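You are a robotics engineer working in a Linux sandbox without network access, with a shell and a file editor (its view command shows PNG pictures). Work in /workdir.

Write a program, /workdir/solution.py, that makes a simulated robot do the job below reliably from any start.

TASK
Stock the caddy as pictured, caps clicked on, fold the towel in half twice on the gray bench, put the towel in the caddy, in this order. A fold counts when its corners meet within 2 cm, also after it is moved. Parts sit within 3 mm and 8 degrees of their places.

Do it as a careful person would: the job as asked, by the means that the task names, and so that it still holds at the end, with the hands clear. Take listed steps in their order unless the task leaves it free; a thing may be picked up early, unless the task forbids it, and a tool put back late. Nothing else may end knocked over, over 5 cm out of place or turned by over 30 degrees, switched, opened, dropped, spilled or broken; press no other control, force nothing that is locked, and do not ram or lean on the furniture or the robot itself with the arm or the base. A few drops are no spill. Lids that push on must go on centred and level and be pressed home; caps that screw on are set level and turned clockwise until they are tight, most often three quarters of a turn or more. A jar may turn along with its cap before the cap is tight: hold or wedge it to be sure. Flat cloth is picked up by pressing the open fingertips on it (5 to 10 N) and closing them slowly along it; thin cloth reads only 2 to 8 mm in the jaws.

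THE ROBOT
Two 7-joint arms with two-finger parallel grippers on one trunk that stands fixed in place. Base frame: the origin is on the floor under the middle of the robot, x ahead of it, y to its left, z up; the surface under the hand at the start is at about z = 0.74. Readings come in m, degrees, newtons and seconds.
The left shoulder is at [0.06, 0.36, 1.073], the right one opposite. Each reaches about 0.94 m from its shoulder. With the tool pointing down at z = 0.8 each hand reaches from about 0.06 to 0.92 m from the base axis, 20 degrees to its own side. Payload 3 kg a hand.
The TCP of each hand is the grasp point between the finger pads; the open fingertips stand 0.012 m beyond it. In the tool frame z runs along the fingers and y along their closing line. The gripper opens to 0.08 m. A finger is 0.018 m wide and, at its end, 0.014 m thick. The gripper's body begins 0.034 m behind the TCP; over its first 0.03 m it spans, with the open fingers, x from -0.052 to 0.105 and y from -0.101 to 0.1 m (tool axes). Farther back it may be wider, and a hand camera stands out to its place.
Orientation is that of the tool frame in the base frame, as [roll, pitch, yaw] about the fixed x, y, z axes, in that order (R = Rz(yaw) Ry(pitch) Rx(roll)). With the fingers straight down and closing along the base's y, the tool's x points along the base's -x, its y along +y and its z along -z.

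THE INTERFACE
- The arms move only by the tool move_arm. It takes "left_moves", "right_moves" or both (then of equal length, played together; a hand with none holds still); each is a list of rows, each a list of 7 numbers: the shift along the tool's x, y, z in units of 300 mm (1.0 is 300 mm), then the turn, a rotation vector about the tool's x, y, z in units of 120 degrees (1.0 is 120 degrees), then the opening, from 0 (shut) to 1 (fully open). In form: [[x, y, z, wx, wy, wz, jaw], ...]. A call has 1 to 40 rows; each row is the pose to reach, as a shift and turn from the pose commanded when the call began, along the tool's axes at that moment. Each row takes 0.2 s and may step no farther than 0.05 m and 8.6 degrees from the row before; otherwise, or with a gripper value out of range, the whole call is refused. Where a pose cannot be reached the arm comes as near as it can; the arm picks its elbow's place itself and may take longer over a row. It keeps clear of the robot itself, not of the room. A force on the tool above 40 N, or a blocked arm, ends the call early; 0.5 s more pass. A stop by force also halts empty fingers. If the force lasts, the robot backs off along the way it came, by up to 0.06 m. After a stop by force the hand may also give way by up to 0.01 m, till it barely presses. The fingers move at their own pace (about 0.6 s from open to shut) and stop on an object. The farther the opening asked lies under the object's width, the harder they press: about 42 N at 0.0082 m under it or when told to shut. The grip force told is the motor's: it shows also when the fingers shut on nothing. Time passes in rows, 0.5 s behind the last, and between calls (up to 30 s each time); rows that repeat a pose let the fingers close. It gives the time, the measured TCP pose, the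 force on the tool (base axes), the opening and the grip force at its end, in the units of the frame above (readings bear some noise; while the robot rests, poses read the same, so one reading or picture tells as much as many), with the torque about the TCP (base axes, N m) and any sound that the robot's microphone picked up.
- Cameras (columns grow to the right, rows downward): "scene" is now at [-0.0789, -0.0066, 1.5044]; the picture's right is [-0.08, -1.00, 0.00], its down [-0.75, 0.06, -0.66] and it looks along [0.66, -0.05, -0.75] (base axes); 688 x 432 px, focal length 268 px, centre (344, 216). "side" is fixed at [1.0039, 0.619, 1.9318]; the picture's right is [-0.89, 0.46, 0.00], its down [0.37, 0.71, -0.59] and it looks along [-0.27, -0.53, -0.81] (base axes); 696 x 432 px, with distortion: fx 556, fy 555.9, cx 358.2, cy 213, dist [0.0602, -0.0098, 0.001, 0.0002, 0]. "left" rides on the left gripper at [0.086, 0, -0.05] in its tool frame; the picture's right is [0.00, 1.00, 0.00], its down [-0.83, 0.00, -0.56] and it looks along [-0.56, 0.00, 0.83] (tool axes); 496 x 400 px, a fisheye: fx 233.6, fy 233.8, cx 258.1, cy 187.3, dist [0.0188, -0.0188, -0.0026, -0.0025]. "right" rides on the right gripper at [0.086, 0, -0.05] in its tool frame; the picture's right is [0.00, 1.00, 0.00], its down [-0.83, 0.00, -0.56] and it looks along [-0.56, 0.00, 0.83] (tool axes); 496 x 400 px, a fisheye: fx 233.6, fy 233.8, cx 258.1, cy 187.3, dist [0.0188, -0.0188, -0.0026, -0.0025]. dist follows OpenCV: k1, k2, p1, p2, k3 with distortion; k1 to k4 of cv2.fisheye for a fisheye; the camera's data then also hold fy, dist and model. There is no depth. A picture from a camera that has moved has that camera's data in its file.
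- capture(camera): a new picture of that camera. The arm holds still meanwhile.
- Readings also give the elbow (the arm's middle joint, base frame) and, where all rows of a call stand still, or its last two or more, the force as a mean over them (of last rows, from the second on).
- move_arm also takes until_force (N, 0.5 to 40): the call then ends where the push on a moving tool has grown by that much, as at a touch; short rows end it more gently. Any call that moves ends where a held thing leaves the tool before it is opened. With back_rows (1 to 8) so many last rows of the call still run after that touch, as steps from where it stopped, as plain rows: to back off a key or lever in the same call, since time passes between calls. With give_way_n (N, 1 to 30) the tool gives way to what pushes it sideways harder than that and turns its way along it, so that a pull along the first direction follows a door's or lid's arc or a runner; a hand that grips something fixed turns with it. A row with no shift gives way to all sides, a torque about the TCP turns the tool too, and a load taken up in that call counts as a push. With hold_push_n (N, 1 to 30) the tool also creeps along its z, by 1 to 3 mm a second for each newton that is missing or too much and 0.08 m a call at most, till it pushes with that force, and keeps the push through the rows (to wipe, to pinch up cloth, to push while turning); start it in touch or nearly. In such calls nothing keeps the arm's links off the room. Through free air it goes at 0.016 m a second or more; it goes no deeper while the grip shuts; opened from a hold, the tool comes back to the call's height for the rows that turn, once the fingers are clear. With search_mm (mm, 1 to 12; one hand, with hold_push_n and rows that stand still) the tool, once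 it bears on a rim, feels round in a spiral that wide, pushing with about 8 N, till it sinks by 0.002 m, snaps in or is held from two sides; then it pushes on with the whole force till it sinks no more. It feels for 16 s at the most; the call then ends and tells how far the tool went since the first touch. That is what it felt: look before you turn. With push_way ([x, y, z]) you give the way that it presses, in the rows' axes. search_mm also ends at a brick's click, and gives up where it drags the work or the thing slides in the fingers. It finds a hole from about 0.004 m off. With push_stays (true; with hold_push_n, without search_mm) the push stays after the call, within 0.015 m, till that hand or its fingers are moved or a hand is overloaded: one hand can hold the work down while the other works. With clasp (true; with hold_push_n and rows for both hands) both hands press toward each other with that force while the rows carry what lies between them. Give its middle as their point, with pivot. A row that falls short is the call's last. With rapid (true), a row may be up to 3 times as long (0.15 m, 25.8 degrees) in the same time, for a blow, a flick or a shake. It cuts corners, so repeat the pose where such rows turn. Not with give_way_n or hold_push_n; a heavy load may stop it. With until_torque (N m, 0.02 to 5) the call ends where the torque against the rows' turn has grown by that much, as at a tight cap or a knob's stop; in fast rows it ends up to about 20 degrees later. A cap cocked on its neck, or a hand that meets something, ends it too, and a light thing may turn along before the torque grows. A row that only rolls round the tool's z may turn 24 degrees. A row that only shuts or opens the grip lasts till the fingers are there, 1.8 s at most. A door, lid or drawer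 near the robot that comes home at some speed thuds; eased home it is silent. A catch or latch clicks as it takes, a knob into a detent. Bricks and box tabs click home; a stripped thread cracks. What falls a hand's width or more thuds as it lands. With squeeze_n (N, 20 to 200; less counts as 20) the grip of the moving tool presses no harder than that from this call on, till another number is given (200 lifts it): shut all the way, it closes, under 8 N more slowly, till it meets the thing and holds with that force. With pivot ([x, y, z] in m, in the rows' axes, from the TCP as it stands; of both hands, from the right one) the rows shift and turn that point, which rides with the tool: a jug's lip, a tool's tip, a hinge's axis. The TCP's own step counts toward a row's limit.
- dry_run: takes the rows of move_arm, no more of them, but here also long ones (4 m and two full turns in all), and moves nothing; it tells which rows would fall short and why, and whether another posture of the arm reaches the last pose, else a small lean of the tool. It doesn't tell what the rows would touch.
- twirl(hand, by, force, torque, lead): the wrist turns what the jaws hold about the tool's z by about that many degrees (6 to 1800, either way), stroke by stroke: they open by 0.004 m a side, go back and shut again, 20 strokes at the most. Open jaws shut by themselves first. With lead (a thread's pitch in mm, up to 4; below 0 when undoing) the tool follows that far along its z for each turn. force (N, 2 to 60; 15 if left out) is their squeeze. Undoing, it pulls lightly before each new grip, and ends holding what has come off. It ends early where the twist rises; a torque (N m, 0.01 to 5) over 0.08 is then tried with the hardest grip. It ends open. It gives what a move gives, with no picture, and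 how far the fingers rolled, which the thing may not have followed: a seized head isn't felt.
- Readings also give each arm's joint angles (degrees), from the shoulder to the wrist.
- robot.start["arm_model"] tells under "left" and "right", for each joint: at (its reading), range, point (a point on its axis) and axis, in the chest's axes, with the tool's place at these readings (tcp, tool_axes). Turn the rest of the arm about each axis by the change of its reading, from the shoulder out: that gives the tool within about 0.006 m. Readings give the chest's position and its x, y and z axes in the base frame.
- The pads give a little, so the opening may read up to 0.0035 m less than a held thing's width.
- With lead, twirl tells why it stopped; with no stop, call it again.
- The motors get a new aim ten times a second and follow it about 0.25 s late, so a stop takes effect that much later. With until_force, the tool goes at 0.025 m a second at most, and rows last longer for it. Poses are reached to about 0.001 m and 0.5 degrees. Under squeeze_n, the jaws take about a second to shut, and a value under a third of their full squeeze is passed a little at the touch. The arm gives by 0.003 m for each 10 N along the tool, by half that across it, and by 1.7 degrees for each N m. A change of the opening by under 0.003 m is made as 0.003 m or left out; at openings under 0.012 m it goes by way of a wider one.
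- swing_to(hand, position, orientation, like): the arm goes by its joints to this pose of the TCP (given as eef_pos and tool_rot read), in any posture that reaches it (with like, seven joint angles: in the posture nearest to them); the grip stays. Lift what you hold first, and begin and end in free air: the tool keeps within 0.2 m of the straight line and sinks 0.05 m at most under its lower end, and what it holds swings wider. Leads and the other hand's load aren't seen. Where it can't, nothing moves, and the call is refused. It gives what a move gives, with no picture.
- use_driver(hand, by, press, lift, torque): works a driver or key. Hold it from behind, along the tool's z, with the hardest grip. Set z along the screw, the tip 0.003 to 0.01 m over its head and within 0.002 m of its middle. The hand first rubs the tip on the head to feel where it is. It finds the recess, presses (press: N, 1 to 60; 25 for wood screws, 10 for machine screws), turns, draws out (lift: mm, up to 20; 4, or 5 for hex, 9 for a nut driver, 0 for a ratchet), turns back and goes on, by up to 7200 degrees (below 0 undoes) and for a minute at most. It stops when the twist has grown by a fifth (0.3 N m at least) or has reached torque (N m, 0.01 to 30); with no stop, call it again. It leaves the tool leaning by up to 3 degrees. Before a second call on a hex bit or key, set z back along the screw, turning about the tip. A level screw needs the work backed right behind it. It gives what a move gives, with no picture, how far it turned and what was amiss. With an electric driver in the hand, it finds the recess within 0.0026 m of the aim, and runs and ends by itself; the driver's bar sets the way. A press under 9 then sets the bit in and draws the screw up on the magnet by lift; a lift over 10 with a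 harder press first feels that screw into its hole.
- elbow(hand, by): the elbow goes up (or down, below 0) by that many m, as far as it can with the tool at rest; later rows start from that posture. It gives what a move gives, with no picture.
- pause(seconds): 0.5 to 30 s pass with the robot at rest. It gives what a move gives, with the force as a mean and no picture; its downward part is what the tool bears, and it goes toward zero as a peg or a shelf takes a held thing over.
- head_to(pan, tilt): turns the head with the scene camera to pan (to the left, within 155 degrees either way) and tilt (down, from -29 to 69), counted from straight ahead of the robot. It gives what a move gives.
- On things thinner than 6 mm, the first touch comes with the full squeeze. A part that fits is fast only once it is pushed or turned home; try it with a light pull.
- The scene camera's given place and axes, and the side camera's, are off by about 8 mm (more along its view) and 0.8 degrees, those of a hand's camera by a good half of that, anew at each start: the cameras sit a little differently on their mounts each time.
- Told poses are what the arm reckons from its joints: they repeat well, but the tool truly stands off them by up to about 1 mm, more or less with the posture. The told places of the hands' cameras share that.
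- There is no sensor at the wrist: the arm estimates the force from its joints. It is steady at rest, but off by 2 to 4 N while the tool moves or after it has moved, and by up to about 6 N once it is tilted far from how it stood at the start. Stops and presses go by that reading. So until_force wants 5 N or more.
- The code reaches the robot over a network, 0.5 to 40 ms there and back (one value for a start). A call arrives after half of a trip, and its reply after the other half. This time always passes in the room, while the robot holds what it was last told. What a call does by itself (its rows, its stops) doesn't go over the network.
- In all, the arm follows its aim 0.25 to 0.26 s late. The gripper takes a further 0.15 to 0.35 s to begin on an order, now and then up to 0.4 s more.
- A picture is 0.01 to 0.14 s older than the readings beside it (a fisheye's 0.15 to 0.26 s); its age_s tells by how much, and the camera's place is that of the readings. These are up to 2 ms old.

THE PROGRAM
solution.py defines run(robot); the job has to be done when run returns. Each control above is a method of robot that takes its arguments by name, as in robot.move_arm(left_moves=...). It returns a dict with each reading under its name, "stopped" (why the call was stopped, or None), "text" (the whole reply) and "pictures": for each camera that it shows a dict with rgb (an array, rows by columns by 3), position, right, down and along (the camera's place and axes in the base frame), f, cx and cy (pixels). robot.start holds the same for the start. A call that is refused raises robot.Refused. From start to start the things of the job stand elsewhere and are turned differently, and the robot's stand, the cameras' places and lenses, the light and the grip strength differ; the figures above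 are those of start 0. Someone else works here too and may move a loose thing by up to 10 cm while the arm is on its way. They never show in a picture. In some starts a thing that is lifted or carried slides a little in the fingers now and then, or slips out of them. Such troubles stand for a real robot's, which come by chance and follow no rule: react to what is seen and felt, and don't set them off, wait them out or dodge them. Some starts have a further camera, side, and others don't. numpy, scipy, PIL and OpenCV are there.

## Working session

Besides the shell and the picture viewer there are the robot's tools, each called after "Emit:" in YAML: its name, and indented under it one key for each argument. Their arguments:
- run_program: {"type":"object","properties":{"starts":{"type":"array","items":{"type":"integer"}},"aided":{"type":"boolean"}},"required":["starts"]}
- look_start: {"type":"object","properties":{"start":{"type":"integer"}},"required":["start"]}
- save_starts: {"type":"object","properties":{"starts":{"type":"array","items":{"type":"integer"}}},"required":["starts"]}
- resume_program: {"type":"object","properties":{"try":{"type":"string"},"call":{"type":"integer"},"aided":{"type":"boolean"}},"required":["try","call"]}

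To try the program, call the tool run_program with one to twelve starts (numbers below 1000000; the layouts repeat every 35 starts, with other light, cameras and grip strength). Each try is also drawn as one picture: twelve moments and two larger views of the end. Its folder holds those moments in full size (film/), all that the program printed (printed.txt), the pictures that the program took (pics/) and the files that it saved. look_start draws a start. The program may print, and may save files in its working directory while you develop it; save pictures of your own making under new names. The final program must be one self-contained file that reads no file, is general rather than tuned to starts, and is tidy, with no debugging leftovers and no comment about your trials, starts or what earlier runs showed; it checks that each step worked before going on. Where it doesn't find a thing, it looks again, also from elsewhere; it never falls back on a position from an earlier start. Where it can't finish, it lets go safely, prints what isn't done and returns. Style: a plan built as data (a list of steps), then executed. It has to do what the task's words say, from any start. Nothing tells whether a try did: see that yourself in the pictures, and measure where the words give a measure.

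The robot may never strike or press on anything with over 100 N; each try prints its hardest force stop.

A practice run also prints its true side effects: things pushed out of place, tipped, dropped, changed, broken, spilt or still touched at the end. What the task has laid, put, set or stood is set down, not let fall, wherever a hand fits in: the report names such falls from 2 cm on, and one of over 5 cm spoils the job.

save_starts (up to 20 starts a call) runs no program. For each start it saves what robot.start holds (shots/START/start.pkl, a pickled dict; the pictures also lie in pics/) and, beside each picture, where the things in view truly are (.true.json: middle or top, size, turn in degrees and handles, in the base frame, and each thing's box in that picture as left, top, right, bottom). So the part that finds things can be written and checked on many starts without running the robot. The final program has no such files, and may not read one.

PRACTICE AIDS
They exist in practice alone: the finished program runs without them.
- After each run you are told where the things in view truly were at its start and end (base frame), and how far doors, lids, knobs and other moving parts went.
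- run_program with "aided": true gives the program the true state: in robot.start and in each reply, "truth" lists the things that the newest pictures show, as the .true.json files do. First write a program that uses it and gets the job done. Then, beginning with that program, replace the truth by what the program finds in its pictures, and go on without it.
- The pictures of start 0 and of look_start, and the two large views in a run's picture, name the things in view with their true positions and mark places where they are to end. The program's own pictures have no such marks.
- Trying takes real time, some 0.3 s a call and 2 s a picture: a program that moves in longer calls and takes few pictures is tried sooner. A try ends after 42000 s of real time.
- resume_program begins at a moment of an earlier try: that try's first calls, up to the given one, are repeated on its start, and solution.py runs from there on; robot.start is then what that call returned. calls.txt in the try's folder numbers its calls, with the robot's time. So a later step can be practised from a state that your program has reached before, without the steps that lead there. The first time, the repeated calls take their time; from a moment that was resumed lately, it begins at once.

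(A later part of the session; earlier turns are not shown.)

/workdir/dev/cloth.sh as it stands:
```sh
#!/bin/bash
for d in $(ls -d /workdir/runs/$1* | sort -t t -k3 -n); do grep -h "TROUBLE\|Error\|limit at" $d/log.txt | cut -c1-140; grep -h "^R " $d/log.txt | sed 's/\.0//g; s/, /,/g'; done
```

Emit:
run_program:
  starts: [1233,1226,1247,1253,1222,1248,1208,1223]
  aided: true

```text
start 1233: the program ran to its end; ended at 540 s after 317 calls; force stops 0; side effects: none; picture: runs/089_start1233/film.png
truly, at the start (base frame, m): polish bottle middle [0.58, 0.21, 0.758], turned 78.0 degrees; cleaner bottle middle [0.448, 0.198, 0.795], turned 134.0 degrees; red buffing block middle [0.399, 0.143, 0.782], turned -96.0 degrees; blue buffing block middle [0.599, 0.134, 0.76], turned 23.0 degrees; black bottle cap middle [0.308, 0.129, 0.76], turned 24.0 degrees; black bottle cap middle [0.353, 0.242, 0.748], turned -16.0 degrees; towel middle [0.467, -0.171, 0.741], its own corners [[0.293, 0.009, 0.741], [0.292, -0.333, 0.741], [0.633, -0.343, 0.741], [0.634, 0.0, 0.741]], 100% lying open; gray bench top [0.647, -0.17, 0.74], turned 90.0 degrees; caddy top [0.481, -0.5, 0.746], turned -90.0 degrees; care goods board middle [0.418, 0.155, 0.746], turned -82.0 degrees; caddy middle [0.452, -0.5, 0.752], turned -90.0 degrees; care kit leaflet middle [0.81, -0.102, 0.873], turned -72.0 degrees
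truly, at the end (base frame, m): polish bottle middle [0.33, -0.413, 0.789], turned -89.0 degrees; cleaner bottle middle [0.329, -0.47, 0.789], turned -90.0 degrees; red buffing block middle [0.329, -0.53, 0.776], turned -90.0 degrees; blue buffing block middle [0.683, 0.144, 0.76], turned 148.0 degrees; black bottle cap middle [0.33, -0.413, 0.83], turned -124.0 degrees; black bottle cap middle [0.329, -0.47, 0.83], turned -140.0 degrees; towel middle [0.467, -0.171, 0.741], its own corners [[0.293, 0.009, 0.741], [0.292, -0.333, 0.741], [0.633, -0.343, 0.741], [0.634, 0.0, 0.741]], 100% lying open; gray bench top [0.647, -0.17, 0.74], turned 90.0 degrees; caddy top [0.481, -0.5, 0.746], turned -90.0 degrees; caddy middle [0.452, -0.5, 0.752], turned -90.0 degrees; care goods board middle [0.418, 0.155, 0.746], turned -82.0 degrees; care kit leaflet middle [0.81, -0.102, 0.873], turned -72.0 degrees
stock the blue block: the blue block is not in the grip
stock the blue block: no grip is free on the blue block
stock the blue block: no grip is free on the blue block
stock the blue block: no grip is free on the blue block
Not done: stock the blue block, fold the towel in half, fold it in half again, find the caddy again, slide the towel next to the caddy, stroke it flat, line it up with the caddy, draw it into the caddy, lay it flat in the bay

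start 1226: the program ran to its end; ended at 692 s after 381 calls; force stops 0; side effects: none; picture: runs/089_start1226/film.png
truly, at the start (base frame, m): polish bottle middle [0.592, 0.138, 0.795], turned 46.0 degrees; cleaner bottle middle [0.669, 0.043, 0.758], turned 89.0 degrees; red buffing block middle [0.495, -0.033, 0.753], turned -175.0 degrees; blue buffing block middle [0.418, -0.041, 0.754], turned -171.0 degrees; black bottle cap middle [0.343, 0.1, 0.748], turned 22.0 degrees; black bottle cap middle [0.503, 0.06, 0.76], turned 71.0 degrees; towel middle [0.517, -0.221, 0.741], its own corners [[0.344, -0.043, 0.741], [0.342, -0.383, 0.741], [0.683, -0.393, 0.741], [0.684, -0.049, 0.741]], 100% lying open; gray bench top [0.697, -0.22, 0.74], turned 90.0 degrees; caddy top [0.531, -0.55, 0.746], turned -90.0 degrees; care goods board middle [0.477, 0.1, 0.746], turned -90.0 degrees; caddy middle [0.502, -0.55, 0.752], turned -90.0 degrees; towel tub middle [0.65, 0.283, 0.77], turned -81.0 degrees
truly, at the end (base frame, m): polish bottle middle [0.379, -0.462, 0.789], turned -91.0 degrees; cleaner bottle middle [0.379, -0.52, 0.789], turned -89.0 degrees; red buffing block middle [0.38, -0.58, 0.776], turned -90.0 degrees; blue buffing block middle [0.379, -0.638, 0.776], turned -90.0 degrees; black bottle cap middle [0.379, -0.52, 0.83], turned -103.0 degrees; black bottle cap middle [0.379, -0.462, 0.83], turned -53.0 degrees; towel middle [0.53, -0.549, 0.751], its own corners [[0.45, -0.473, 0.762], [0.454, -0.469, 0.747], [0.454, -0.461, 0.749], [0.452, -0.461, 0.757]], 28% lying open; gray bench top [0.697, -0.22, 0.74], turned 90.0 degrees; caddy top [0.531, -0.55, 0.746], turned -90.0 degrees; caddy middle [0.502,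 -0.55, 0.752], turned -90.0 degrees; care kit leaflet middle [0.884, -0.354, 0.873], turned -69.0 degrees
Done.

start 1247: the program ran to its end; ended at 681 s after 401 calls; force stops 0; side effects: none; picture: runs/089_start1247/film.png
truly, at the start (base frame, m): polish bottle middle [0.315, 0.101, 0.795], turned 27.0 degrees; cleaner bottle middle [0.509, 0.025, 0.795], turned -60.0 degrees; red buffing block middle [0.319, -0.018, 0.782], turned -61.0 degrees; blue buffing block middle [0.407, -0.075, 0.753], turned 34.0 degrees; black bottle cap middle [0.431, -0.032, 0.748], turned -163.0 degrees; black bottle cap middle [0.453, 0.016, 0.76], turned -100.0 degrees; towel middle [0.467, -0.27, 0.741], its own corners [[0.295, -0.09, 0.741], [0.292, -0.433, 0.741], [0.633, -0.443, 0.741], [0.634, -0.099, 0.741]], 100% lying open; gray bench top [0.647, -0.27, 0.74], turned 90.0 degrees; caddy top [0.481, -0.6, 0.746], turned -90.0 degrees; caddy middle [0.452, -0.6, 0.752], turned -90.0 degrees; care goods board middle [0.393, 0.058, 0.746], turned -84.0 degrees; towel tub middle [0.669, 0.213, 0.77], turned -99.0 degrees
truly, at the end (base frame, m): polish bottle middle [0.329, -0.511, 0.789], turned -90.0 degrees; cleaner bottle middle [0.329, -0.569, 0.789], turned -90.0 degrees; red buffing block middle [0.329, -0.631, 0.776], turned -90.0 degrees; blue buffing block middle [0.33, -0.688, 0.776], turned -90.0 degrees; black bottle cap middle [0.329, -0.569, 0.83], turned -6.0 degrees; black bottle cap middle [0.329, -0.511, 0.83], turned 124.0 degrees; towel middle [0.482, -0.606, 0.751], its own corners [[0.401, -0.524, 0.76], [0.399, -0.541, 0.747], [0.398, -0.532, 0.748], [0.403, -0.514, 0.749]], 27% lying open; gray bench top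 [0.647, -0.27, 0.74], turned 90.0 degrees; caddy top [0.481, -0.6, 0.746], turned -90.0 degrees; caddy middle [0.452, -0.6, 0.752], turned -90.0 degrees
fold it in half again: stopped in row 7 (left hand): the arm was blocked (arm near the other arm); the commanded pose is now the measured one
Done.

start 1253: the program ran to its end; ended at 661 s after 371 calls; force stops 0; side effects: none; picture: runs/089_start1253/film.png
truly, at the start (base frame, m): polish bottle middle [0.493, 0.225, 0.795], turned 37.0 degrees; cleaner bottle middle [0.349, 0.3, 0.758], turned -2.0 degrees; red buffing block middle [0.403, 0.204, 0.782], turned 116.0 degrees; blue buffing block middle [0.357, 0.118, 0.782], turned 171.0 degrees; black bottle cap middle [0.322, 0.182, 0.76], turned 58.0 degrees; black bottle cap middle [0.503, 0.077, 0.76], turned 57.0 degrees; towel middle [0.467, -0.17, 0.741], its own corners [[0.293, 0.009, 0.741], [0.292, -0.333, 0.741], [0.633, -0.343, 0.741], [0.634, 0.001, 0.741]], 100% lying open; gray bench top [0.647, -0.17, 0.74], turned 90.0 degrees; caddy top [0.481, -0.5, 0.746], turned -90.0 degrees; care kit leaflet middle [0.81, -0.251, 0.873], turned -95.0 degrees; caddy middle [0.452, -0.5, 0.752], turned -90.0 degrees; care goods board middle [0.423, 0.147, 0.746], turned -90.0 degrees; towel tub middle [0.757, 0.336, 0.77], turned -104.0 degrees
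truly, at the end (base frame, m): polish bottle middle [0.33, -0.412, 0.789], turned -90.0 degrees; cleaner bottle middle [0.329, -0.47, 0.789], turned -90.0 degrees; red buffing block middle [0.33, -0.53, 0.776], turned 90.0 degrees; blue buffing block middle [0.329, -0.589, 0.776], turned 90.0 degrees; black bottle cap middle [0.329, -0.47, 0.83], turned -103.0 degrees; black bottle cap middle [0.33, -0.412, 0.83], turned -57.0 degrees; towel middle [0.481, -0.502, 0.751], its own corners [[0.399, -0.433, 0.762], [0.397, -0.425, 0.747], [0.398, -0.418, 0.748], [0.403, -0.42, 0.751]], 27% lying open; gray bench top [0.647, -0.17, 0.74], turned 90.0 degrees; caddy top [0.481, -0.5, 0.746], turned -90.0 degrees; caddy middle [0.452, -0.5, 0.752], turned -90.0 degrees; care kit leaflet middle [0.81, -0.251, 0.873], turned -95.0 degrees
Done.

start 1222: the program ran to its end; ended at 850 s after 464 calls; force stops 0; side effects: none; picture: runs/089_start1222/film.png
truly, at the start (base frame, m): polish bottle middle [0.428, 0.132, 0.795], turned 167.0 degrees; cleaner bottle middle [0.586, 0.047, 0.758], turned -104.0 degrees; red buffing block middle [0.44, 0.239, 0.76], turned -104.0 degrees; blue buffing block middle [0.359, 0.14, 0.782], turned -153.0 degrees; black bottle cap middle [0.301, 0.176, 0.754], turned -78.0 degrees; black bottle cap middle [0.459, 0.005, 0.754], turned 8.0 degrees; towel middle [0.467, -0.221, 0.741], its own corners [[0.293, -0.041, 0.741], [0.292, -0.383, 0.741], [0.633, -0.393, 0.741], [0.634, -0.05, 0.741]], 100% lying open; gray bench top [0.647, -0.22, 0.74], turned 90.0 degrees; caddy top [0.481, -0.55, 0.746], turned -90.0 degrees; caddy middle [0.452, -0.55, 0.752], turned -90.0 degrees; care goods board middle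 [0.42, 0.109, 0.746], turned -104.0 degrees; towel tub middle [0.71, 0.243, 0.77], turned -114.0 degrees; care kit leaflet middle [0.826, -0.329, 0.873], turned -104.0 degrees
truly, at the end (base frame, m): polish bottle middle [0.329, -0.463, 0.789], turned -90.0 degrees; cleaner bottle middle [0.329, -0.521, 0.789], turned -90.0 degrees; red buffing block middle [0.329, -0.579, 0.776], turned -90.0 degrees; blue buffing block middle [0.329, -0.638, 0.776], turned -90.0 degrees; black bottle cap middle [0.329, -0.521, 0.83], turned 63.0 degrees; black bottle cap middle [0.329, -0.463, 0.83], turned -41.0 degrees; towel middle [0.479, -0.551, 0.751], its own corners [[0.4, -0.475, 0.76], [0.4, -0.468, 0.747], [0.401, -0.464, 0.748], [0.407, -0.469, 0.751]], 26% lying open; gray bench top [0.647, -0.22, 0.74], turned 90.0 degrees; caddy top [0.481, -0.55, 0.746], turned -90.0 degrees; caddy middle [0.452, -0.55, 0.752], turned -90.0 degrees; care kit leaflet middle [0.826, -0.329, 0.873], turned -104.0 degrees
cap the polish bottle: the first cap is not in the grip
Done.

start 1248: the program ran to its end; ended at 999 s after 574 calls; force stops 0; side effects: none; picture: runs/089_start1248/film.png
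truly, at the start (base frame, m): polish bottle middle [0.622, 0.133, 0.795], turned -174.0 degrees; cleaner bottle middle [0.689, 0.03, 0.758], turned 95.0 degrees; red buffing block middle [0.465, 0.055, 0.782], turned -6.0 degrees; blue buffing block middle [0.465, 0.178, 0.752], turned 171.0 degrees; black bottle cap middle [0.485, -0.038, 0.754], turned -169.0 degrees; black bottle cap middle [0.577, 0.046, 0.76], turned -121.0 degrees; towel middle [0.567, -0.27, 0.741], its own corners [[0.393, -0.091, 0.741], [0.392, -0.433, 0.741], [0.733, -0.443, 0.741], [0.734, -0.099, 0.741]], 100% lying open; gray bench top [0.747, -0.27, 0.74], turned 90.0 degrees; caddy top [0.581, -0.6, 0.746], turned -90.0 degrees; care goods board middle [0.513, 0.056, 0.746], turned -85.0 degrees; caddy middle [0.552, -0.6, 0.752], turned -90.0 degrees; towel tub middle [0.802, 0.236, 0.77], turned -103.0 degrees
truly, at the end (base frame, m): polish bottle middle [0.429, -0.512, 0.789], turned -91.0 degrees; cleaner bottle middle [0.43, -0.571, 0.789], turned -89.0 degrees; red buffing block middle [0.43, -0.63, 0.776], turned -90.0 degrees; blue buffing block middle [0.43, -0.688, 0.776], turned -90.0 degrees; black bottle cap middle [0.43, -0.571, 0.83], turned -35.0 degrees; black bottle cap middle [0.429, -0.512, 0.83], turned -125.0 degrees; towel middle [0.58, -0.6, 0.751], its own corners [[0.498, -0.526, 0.756], [0.499, -0.521, 0.747], [0.499, -0.514, 0.749], [0.506, -0.518, 0.751]], 28% lying open; gray bench top [0.747, -0.27, 0.74], turned 90.0 degrees; caddy top [0.581, -0.6, 0.746], turned -90.0 degrees; caddy middle [0.552, -0.6, 0.752], turned -90.0 degrees
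stock the polish bottle: the polish bottle is not in the grip
stock the blue block: the blue block is not in the grip
stock the blue block: the blue block is not in the grip
stock the blue block: the blue block is not in the grip
Done.

start 1208: the program ran to its end; ended at 891 s after 501 calls; force stops 0; side effects: none; picture: runs/089_start1208/film.png
truly, at the start (base frame, m): polish bottle middle [0.623, 0.257, 0.758], turned -90.0 degrees; cleaner bottle middle [0.372, 0.037, 0.759], turned -179.0 degrees; red buffing block middle [0.459, 0.216, 0.782], turned 16.0 degrees; blue buffing block middle [0.432, 0.277, 0.782], turned 131.0 degrees; black bottle cap middle [0.29, 0.211, 0.753], turned 88.0 degrees; black bottle cap middle [0.505, 0.168, 0.76], turned 138.0 degrees; towel middle [0.467, -0.12, 0.741], its own corners [[0.293, 0.059, 0.741], [0.292, -0.283, 0.741], [0.633, -0.293, 0.741], [0.634, 0.051, 0.741]], 100% lying open; gray bench top [0.647, -0.12, 0.74], turned 90.0 degrees; caddy top [0.481, -0.45, 0.746], turned -90.0 degrees; caddy middle [0.452, -0.45, 0.752], turned -90.0 degrees; care goods board middle [0.427, 0.2, 0.746], turned -90.0 degrees; towel tub middle [0.653, 0.407, 0.77], turned -87.0 degrees; care kit leaflet middle [0.834, -0.194, 0.873], turned -97.0 degrees
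truly, at the end (base frame, m): polish bottle middle [0.329, -0.362, 0.789], turned -88.0 degrees; cleaner bottle middle [0.33, -0.42, 0.789], turned -90.0 degrees; red buffing block middle [0.33, -0.479, 0.776], turned -90.0 degrees; blue buffing block middle [0.329, -0.537, 0.776], turned 90.0 degrees; black bottle cap middle [0.33, -0.42, 0.83], turned -118.0 degrees; black bottle cap middle [0.329, -0.362, 0.83], turned -16.0 degrees; towel middle [0.48, -0.45, 0.751], its own corners [[0.398, -0.374, 0.758], [0.401, -0.372, 0.747], [0.403, -0.365, 0.747], [0.401, -0.364, 0.751]], 27% lying open; gray bench top [0.647, -0.12, 0.74], turned 90.0 degrees; caddy top [0.481, -0.45, 0.746], turned -90.0 degrees; caddy middle [0.452, -0.45, 0.752], turned -90.0 degrees; towel tub middle [0.653, 0.407, 0.77], turned -87.0 degrees; care goods board middle [0.427, 0.2, 0.746], turned -90.0 degrees
stock the cleaner bottle: the cleaner bottle is not in the grip
Done.

start 1223: the program ran to its end; ended at 716 s after 385 calls; force stops 0; side effects: none; picture: runs/089_start1223/film.png
truly, at the start (base frame, m): polish bottle middle [0.624, 0.256, 0.758], turned -86.0 degrees; cleaner bottle middle [0.551, 0.19, 0.795], turned -6.0 degrees; red buffing block middle [0.392, 0.281, 0.782], turned 66.0 degrees; blue buffing block middle [0.459, 0.187, 0.782], turned 35.0 degrees; black bottle cap middle [0.323, 0.325, 0.76], turned -134.0 degrees; black bottle cap middle [0.503, 0.253, 0.76], turned 178.0 degrees; towel middle [0.467, -0.07, 0.741], its own corners [[0.293, 0.109, 0.741], [0.292, -0.233, 0.741], [0.633, -0.243, 0.741], [0.634, 0.101, 0.741]], 100% lying open; gray bench top [0.647, -0.07, 0.74], turned 90.0 degrees; caddy top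 [0.481, -0.4, 0.746], turned -90.0 degrees; care goods board middle [0.429, 0.254, 0.746], turned -87.0 degrees; towel tub middle [0.56, 0.431, 0.77], turned -92.0 degrees; care kit leaflet middle [0.79, -0.052, 0.873], turned -79.0 degrees; caddy middle [0.452, -0.4, 0.752], turned -90.0 degrees
truly, at the end (base frame, m): polish bottle middle [0.329, -0.311, 0.789], turned -90.0 degrees; cleaner bottle middle [0.329, -0.369, 0.79], turned -90.0 degrees; red buffing block middle [0.33, -0.43, 0.776], turned 90.0 degrees; blue buffing block middle [0.33, -0.488, 0.776], turned -90.0 degrees; black bottle cap middle [0.329, -0.369, 0.83], turned 135.0 degrees; black bottle cap middle [0.329, -0.311, 0.83], turned -168.0 degrees; towel middle [0.481, -0.401, 0.75], its own corners [[0.409, -0.316, 0.759], [0.399, -0.317, 0.747], [0.401, -0.314, 0.748], [0.416, -0.317, 0.751]], 27% lying open; gray bench top [0.647, -0.07, 0.74], turned 90.0 degrees; caddy top [0.481, -0.4, 0.746], turned -90.0 degrees; caddy middle [0.452, -0.4, 0.752], turned -90.0 degrees; towel tub middle [0.56, 0.431, 0.77], turned -92.0 degrees; care goods board middle [0.429, 0.254, 0.746], turned -87.0 degrees
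Done.
```

```bash
cd /workdir; dev/cloth.sh 089 | cut -c1-420; echo; tail -42 runs/089_start1233/log.txt | cut -c1-230
```

```text
#114 t198 TROUBLE stock the cleaner bottle: the cleaner bottle is not in the grip
R 1208 strip[0,80]@5 f1[-8,2 -10,3] pinch[b4,2 w11.2,4.2] creep-8 mid[b-7,3 w10.9,3.8] held[b-7,3 w10.9,3.8] open[b-7,3 11,8 -14,5 -9,3 z22,4 M31] swept[b-7,3 -2,8 -14,5 -9,3 z16,4 M18] slid[-2,8 -13,4 -9,4 z16,4 M18] iron[-4,8 -13,4 -9,4 z12,4 M15] iron[-6,8 -13,3 -8,3 z10,4 M14] flap[-8,8 -14,5 -10,3 z10,4 M15] grip w3.2 in w3.2 rel[2,2 -5,-2 -6,-3 z9,10 M12] END[2,3 -8,0 -7,-2 z11,4 M15]
#143 t260 TROUBLE cap the polish bottle: the first cap is not in the grip
R 1222 strip[20,100]@10 f1[-8,-3 -10,2] pinch[b5,2 w10.6,3.4] creep-5 mid[b-4,2 w9.7,3.2] held[b-4,2 w9.5,3.2] open[b-4,2 6,7 -11,-1 -9,3 z20,5 M24] swept[b-4,2 -0,7 -11,-1 -9,3 z14,5 M16] slid[-1,7 -11,-1 -9,2 z14,4 M16] iron[-2,8 -11,-1 -9,2 z12,4 M15] iron[-6,6 -10,-5 -9,-1 z12,4 M14] flap[-3,7 -10,-1 -8,2 z12,4 M14] slid[-3,7 -11,-1 -8,1 z12,4 M14] grip w3.1 in w3.1 rel[6,3 2,-5 -0,-1 z6,6 M9] END[7,-0 1,-7 -4,-1
R 1223 strip[-40,20]@15 f1[-8,-1 -8,-0] pinch[b6,3 w7.2,4.6] creep-3 mid[b-2,3 w4.1,3.8] held[b-2,3 w4.1,3.8] open[b-2,3 5,0 -10,-6 -9,2 z20,4 M24] swept[b-2,3 -3,0 -10,-6 -9,2 z13,4 M13] slid[-4,-2 -10,-7 -8,0 z13,4 M14] iron[-4,-1 -10,-7 -8,0 z13,4 M14] iron[-9,-1 -10,-7 -8,0 z12,4 M15] flap[-9,-1 -11,-6 -8,1 z11,4 M14] grip w3.2 in w3.2 rel[-3,-7 -4,-13 -2,-1 z6,0 M13] END[-1,-10 -1,-17 -3,-2 z12,4 M17]
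R 1226 strip[-30,80]@25 f1[-7,2 -8,6] pinch[b3,6 w7.3,10.4] creep-6 mid[b-5,9 w6.2,9.6] held[b-5,8 w6.5,9.6] open[b-5,8 21,5 -6,6 -9,6 z23,13 M36] swept[b-5,8 3,5 -6,6 -9,6 z18,13 M20] slid[3,6 -7,5 -9,5 z18,13 M20] iron[1,6 -7,5 -9,5 z16,13 M17] iron[1,6 -8,6 -9,5 z14,10 M15] flap[1,6 -7,6 -8,5 z14,10 M15] grip w3.1 in w3.1 rel[3,4 -3,1 -4,-0 z10,15 M15] END[4,4 -8,2 -8,0 z15,10 M18]
#212 t389 TROUBLE stock the blue block: the blue block is not in the grip
#249 t441 TROUBLE stock the blue block: no grip is free on the blue block
#282 t486 TROUBLE stock the blue block: no grip is free on the blue block
#315 t532 TROUBLE stock the blue block: no grip is free on the blue block
#317 t540 TROUBLE Not done: stock the blue block, fold the towel in half, fold it in half again, find the caddy again, slide the towel next 
R 1233
#306 t504 TROUBLE fold it in half again: stopped in row 7 (left hand): the arm was blocked (arm near the other arm); the commanded pose is n
R 1247 strip[0,80]@15 f1[-7,3 -9,6] pinch[b4,5 w7,3.8] creep-6 mid[b-5,5 w4.7,3.6] slid[-18,2 -28,2 -9,7 z14,1 M28] iron[-18,2 -28,2 -9,7 z14,1 M28] iron[-24,1 -28,2 -9,7 z12,1 M28] flap[-24,1 -27,3 -9,7 z12,1 M28] grip w3.2 in w3.2 rel[-13,-8 -20,-10 -5,-4 z30,30 M38] END[-17,-2 -27,-3 -9,1 z13,2 M27]
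#51 t85 TROUBLE stock the polish bottle: the polish bottle is not in the grip
#272 t470 TROUBLE stock the blue block: the blue block is not in the grip
#314 t535 TROUBLE stock the blue block: the blue block is not in the grip
#354 t597 TROUBLE stock the blue block: the blue block is not in the grip
R 1248 strip[-60,100]@20 f1[-8,-2 -8,6] pinch[b8,5 w11,3.5] creep-3 mid[b-1,5 w10.8,3.5] held[b-1,5 w10.8,3.5] open[b-1,5 2,6 -9,-2 -9,5 z14,5 M17] swept[b-1,5 -0,6 -9,-2 -9,5 z10,5 M13] slid[0,6 -8,-3 -8,4 z10,5 M13] iron[0,6 -8,-3 -8,4 z10,5 M13] iron[-0,6 -8,-3 -8,4 z9,5 M12] flap[-0,6 -8,-3 -9,4 z9,5 M13] grip w2.9 in w2.9 rel[3,4 -2,-5 -4,0 z4,7 M11] END[5,1 -3,-7 -7,0 z9,4 M14]
R 1253 strip[-10,60]@5 f1[-8,0 -10,4] pinch[b6,3 w9,5.4] creep-5 mid[b-5,2 w8.2,3.2] held[b-5,2 w3.2,3.2] open[b-5,2 12,9 -10,6 -9,4 z22,4 M30] swept[b-5,2 4,10 -10,6 -9,4 z16,4 M20] slid[4,10 -9,5 -9,3 z16,4 M20] iron[3,9 -9,5 -9,3 z14,4 M18] iron[-2,10 -11,3 -11,2 z15,4 M18] flap[1,10 -10,6 -10,4 z15,4 M18] slid[1,10 -9,5 -9,4 z15,4 M18] grip w2.7 in w2.6 rel[3,1 -4,-6 -5,-2 z4,7 M10] END[8,-2 -5,-6 -7,-1 z15,4 M21

#138 t256 PLAN first cap right LAST lean 5>5 goal tilt 0 open 9 at [-0.5, 0.3, 7.0]
    #141 pick q0.80 d[-0.5,0.3,-0.1] 1.2° first cap e[-1.0,-0.2,-0.4] t0/0
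    #148 grip g0.02 d[-1.4,-0.0,-0.3] 3.3° guess e[-0.8,0.4,0.1] t0/0 w 0.0252
    #151 grip g0.03 d[-0.7,0.0,-0.5] 4.3° guess e[-0.6,0.5,0.2] t0/0 w 0.0252
    #151 insert q0.52 d[-0.4,0.1,-0.1] 0.1° polish bottle e[-1.8,0.3,-0.1] t0/0 y-1
  #153 t283 move_arm stopped in row 9 (right hand): TOUCH; 
  #154 t286 move_arm heard: snap
#156 t289   let go
#166 t305   around second cap e[0.8,-0.6,0.0] t0/0 ±0
#166 t305 PLAN second cap right LAST lean 5>5 goal tilt 0 open 10 at [-0.3, 0.5, 7.0]
    #170 pick q0.75 d[-1.9,0.6,-0.1] 0.3° first cap e[-1.0,-0.0,-0.1] t0/0
    #177 grip g-0.00 d[-1.6,0.0,1.1] 2.2° guess e[-0.1,0.5,0.2] t0/1 w 0.0245
    #180 grip g-0.00 d[-1.6,0.2,1.3] 2.1° guess e[0.2,0.0,0.5] t0/1 w 0.0245
    #180 insert q0.48 d[0.3,0.4,-0.2] 0.1° cleaner bottle e[-0.3,0.4,-0.1] t0/0 y-0
  #182 t335 move_arm stopped in row 9 (right hand): TOUCH; 
  #183 t337 move_arm heard: snap
#185 t340   let go
#185 t340 PLAN red block right LAST lean 15>15 goal tilt 0 open 22 at [-1.8, 0.0, 18.8]
    #188 pick q0.95 d[-1.4,0.2,-0.1] 0.1° red block e[-0.7,0.4,-0.6] t0/0
    #195 grip g0.01 d[-1.7,0.6,0.7] 4.4° guess e[-0.6,0.6,-0.8] t0/0 w 0.0241
    #198 grip g-0.01 d[-1.5,0.6,0.8] 5.5° guess e[-0.0,0.2,-0.2] t0/0 w 0.0241
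    #198 insert q0.82 d[0.3,0.1,0.4] 0.2° caddy e[-1.2,-0.2,0.7] t0/0
  #200 t368 move_arm stopped in row 13 (right hand): TOUCH; 
#202 t371   let go
    #205 check_seat q0.61 d[-0.5,0.1,0.0] 0.2° red block e[-1.3,-0.1,-0.0] t0/0
#205 t373 PLAN blue block left set_down lean 40>50 goal tilt 0 open 16 at [-5.4, 0.0, 24.5]
    #209 pick q0.86 d[-0.7,-0.5,0.0] 0.4° blue block e[1.0,-0.7,-0.2] t90/90
#212 t389 TROUBLE stock the blue block: the blue block is not in the grip
  #215 t399 move_arm stopped in row 6 (left hand): TOUCH; 
#217 t402   let go
#249 t441 SURVEY polish bottle e[-1.5,1.3,0.9] t0/0 y-1±0 | cleaner bottle e[-0.5,-0.2,0.9] t0/0 y0±0 | first cap e[-2.0,1.4,0.3] t0/0 | second cap e[-0.3,0.2,0.3] t0/0 | red block e[-0.5,-0.2,0.2] t0/0 | blue block e[2.9,-0.9,-0.
#249 t441 PLAN none
#249 t441 TROUBLE stock the blue block: no grip is free on the blue block
#282 t486 SURVEY polish bottle e[-1.5,1.5,0.5] t0/0 y-1±0 | cleaner bottle e[-0.5,0.0,0.6] t0/0 y-0±0 | first cap e[-1.8,1.7,-0.1] t0/0 | second cap e[-0.2,0.5,-0.1] t0/0 | red block e[-0.4,0.0,-0.1] t0/0 | blue block e[2.7,-0.8,-
#282 t486 PLAN none
#282 t486 TROUBLE stock the blue block: no grip is free on the blue block
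#315 t532 SURVEY polish bottle e[-1.4,1.5,0.6] t0/0 y-1±0 | cleaner bottle e[-0.4,-0.0,0.6] t0/0 y-0±0 | first cap e[-1.8,1.6,-0.0] t0/0 | second cap e[-0.1,0.4,-0.0] t0/0 | red block e[-0.4,-0.0,-0.0] t0/0 | blue block e[2.8,-0.7
#315 t532 PLAN none
#315 t532 TROUBLE stock the blue block: no grip is free on the blue block
#317 t540 TROUBLE Not done: stock the blue block, fold the towel in half, fold it in half again, find the caddy again, slide the towel next to the caddy, stroke it flat, line it up with the caddy, draw it into the caddy, lay it fl
R 1233
END calls 318 cpu 62 MB 325
```

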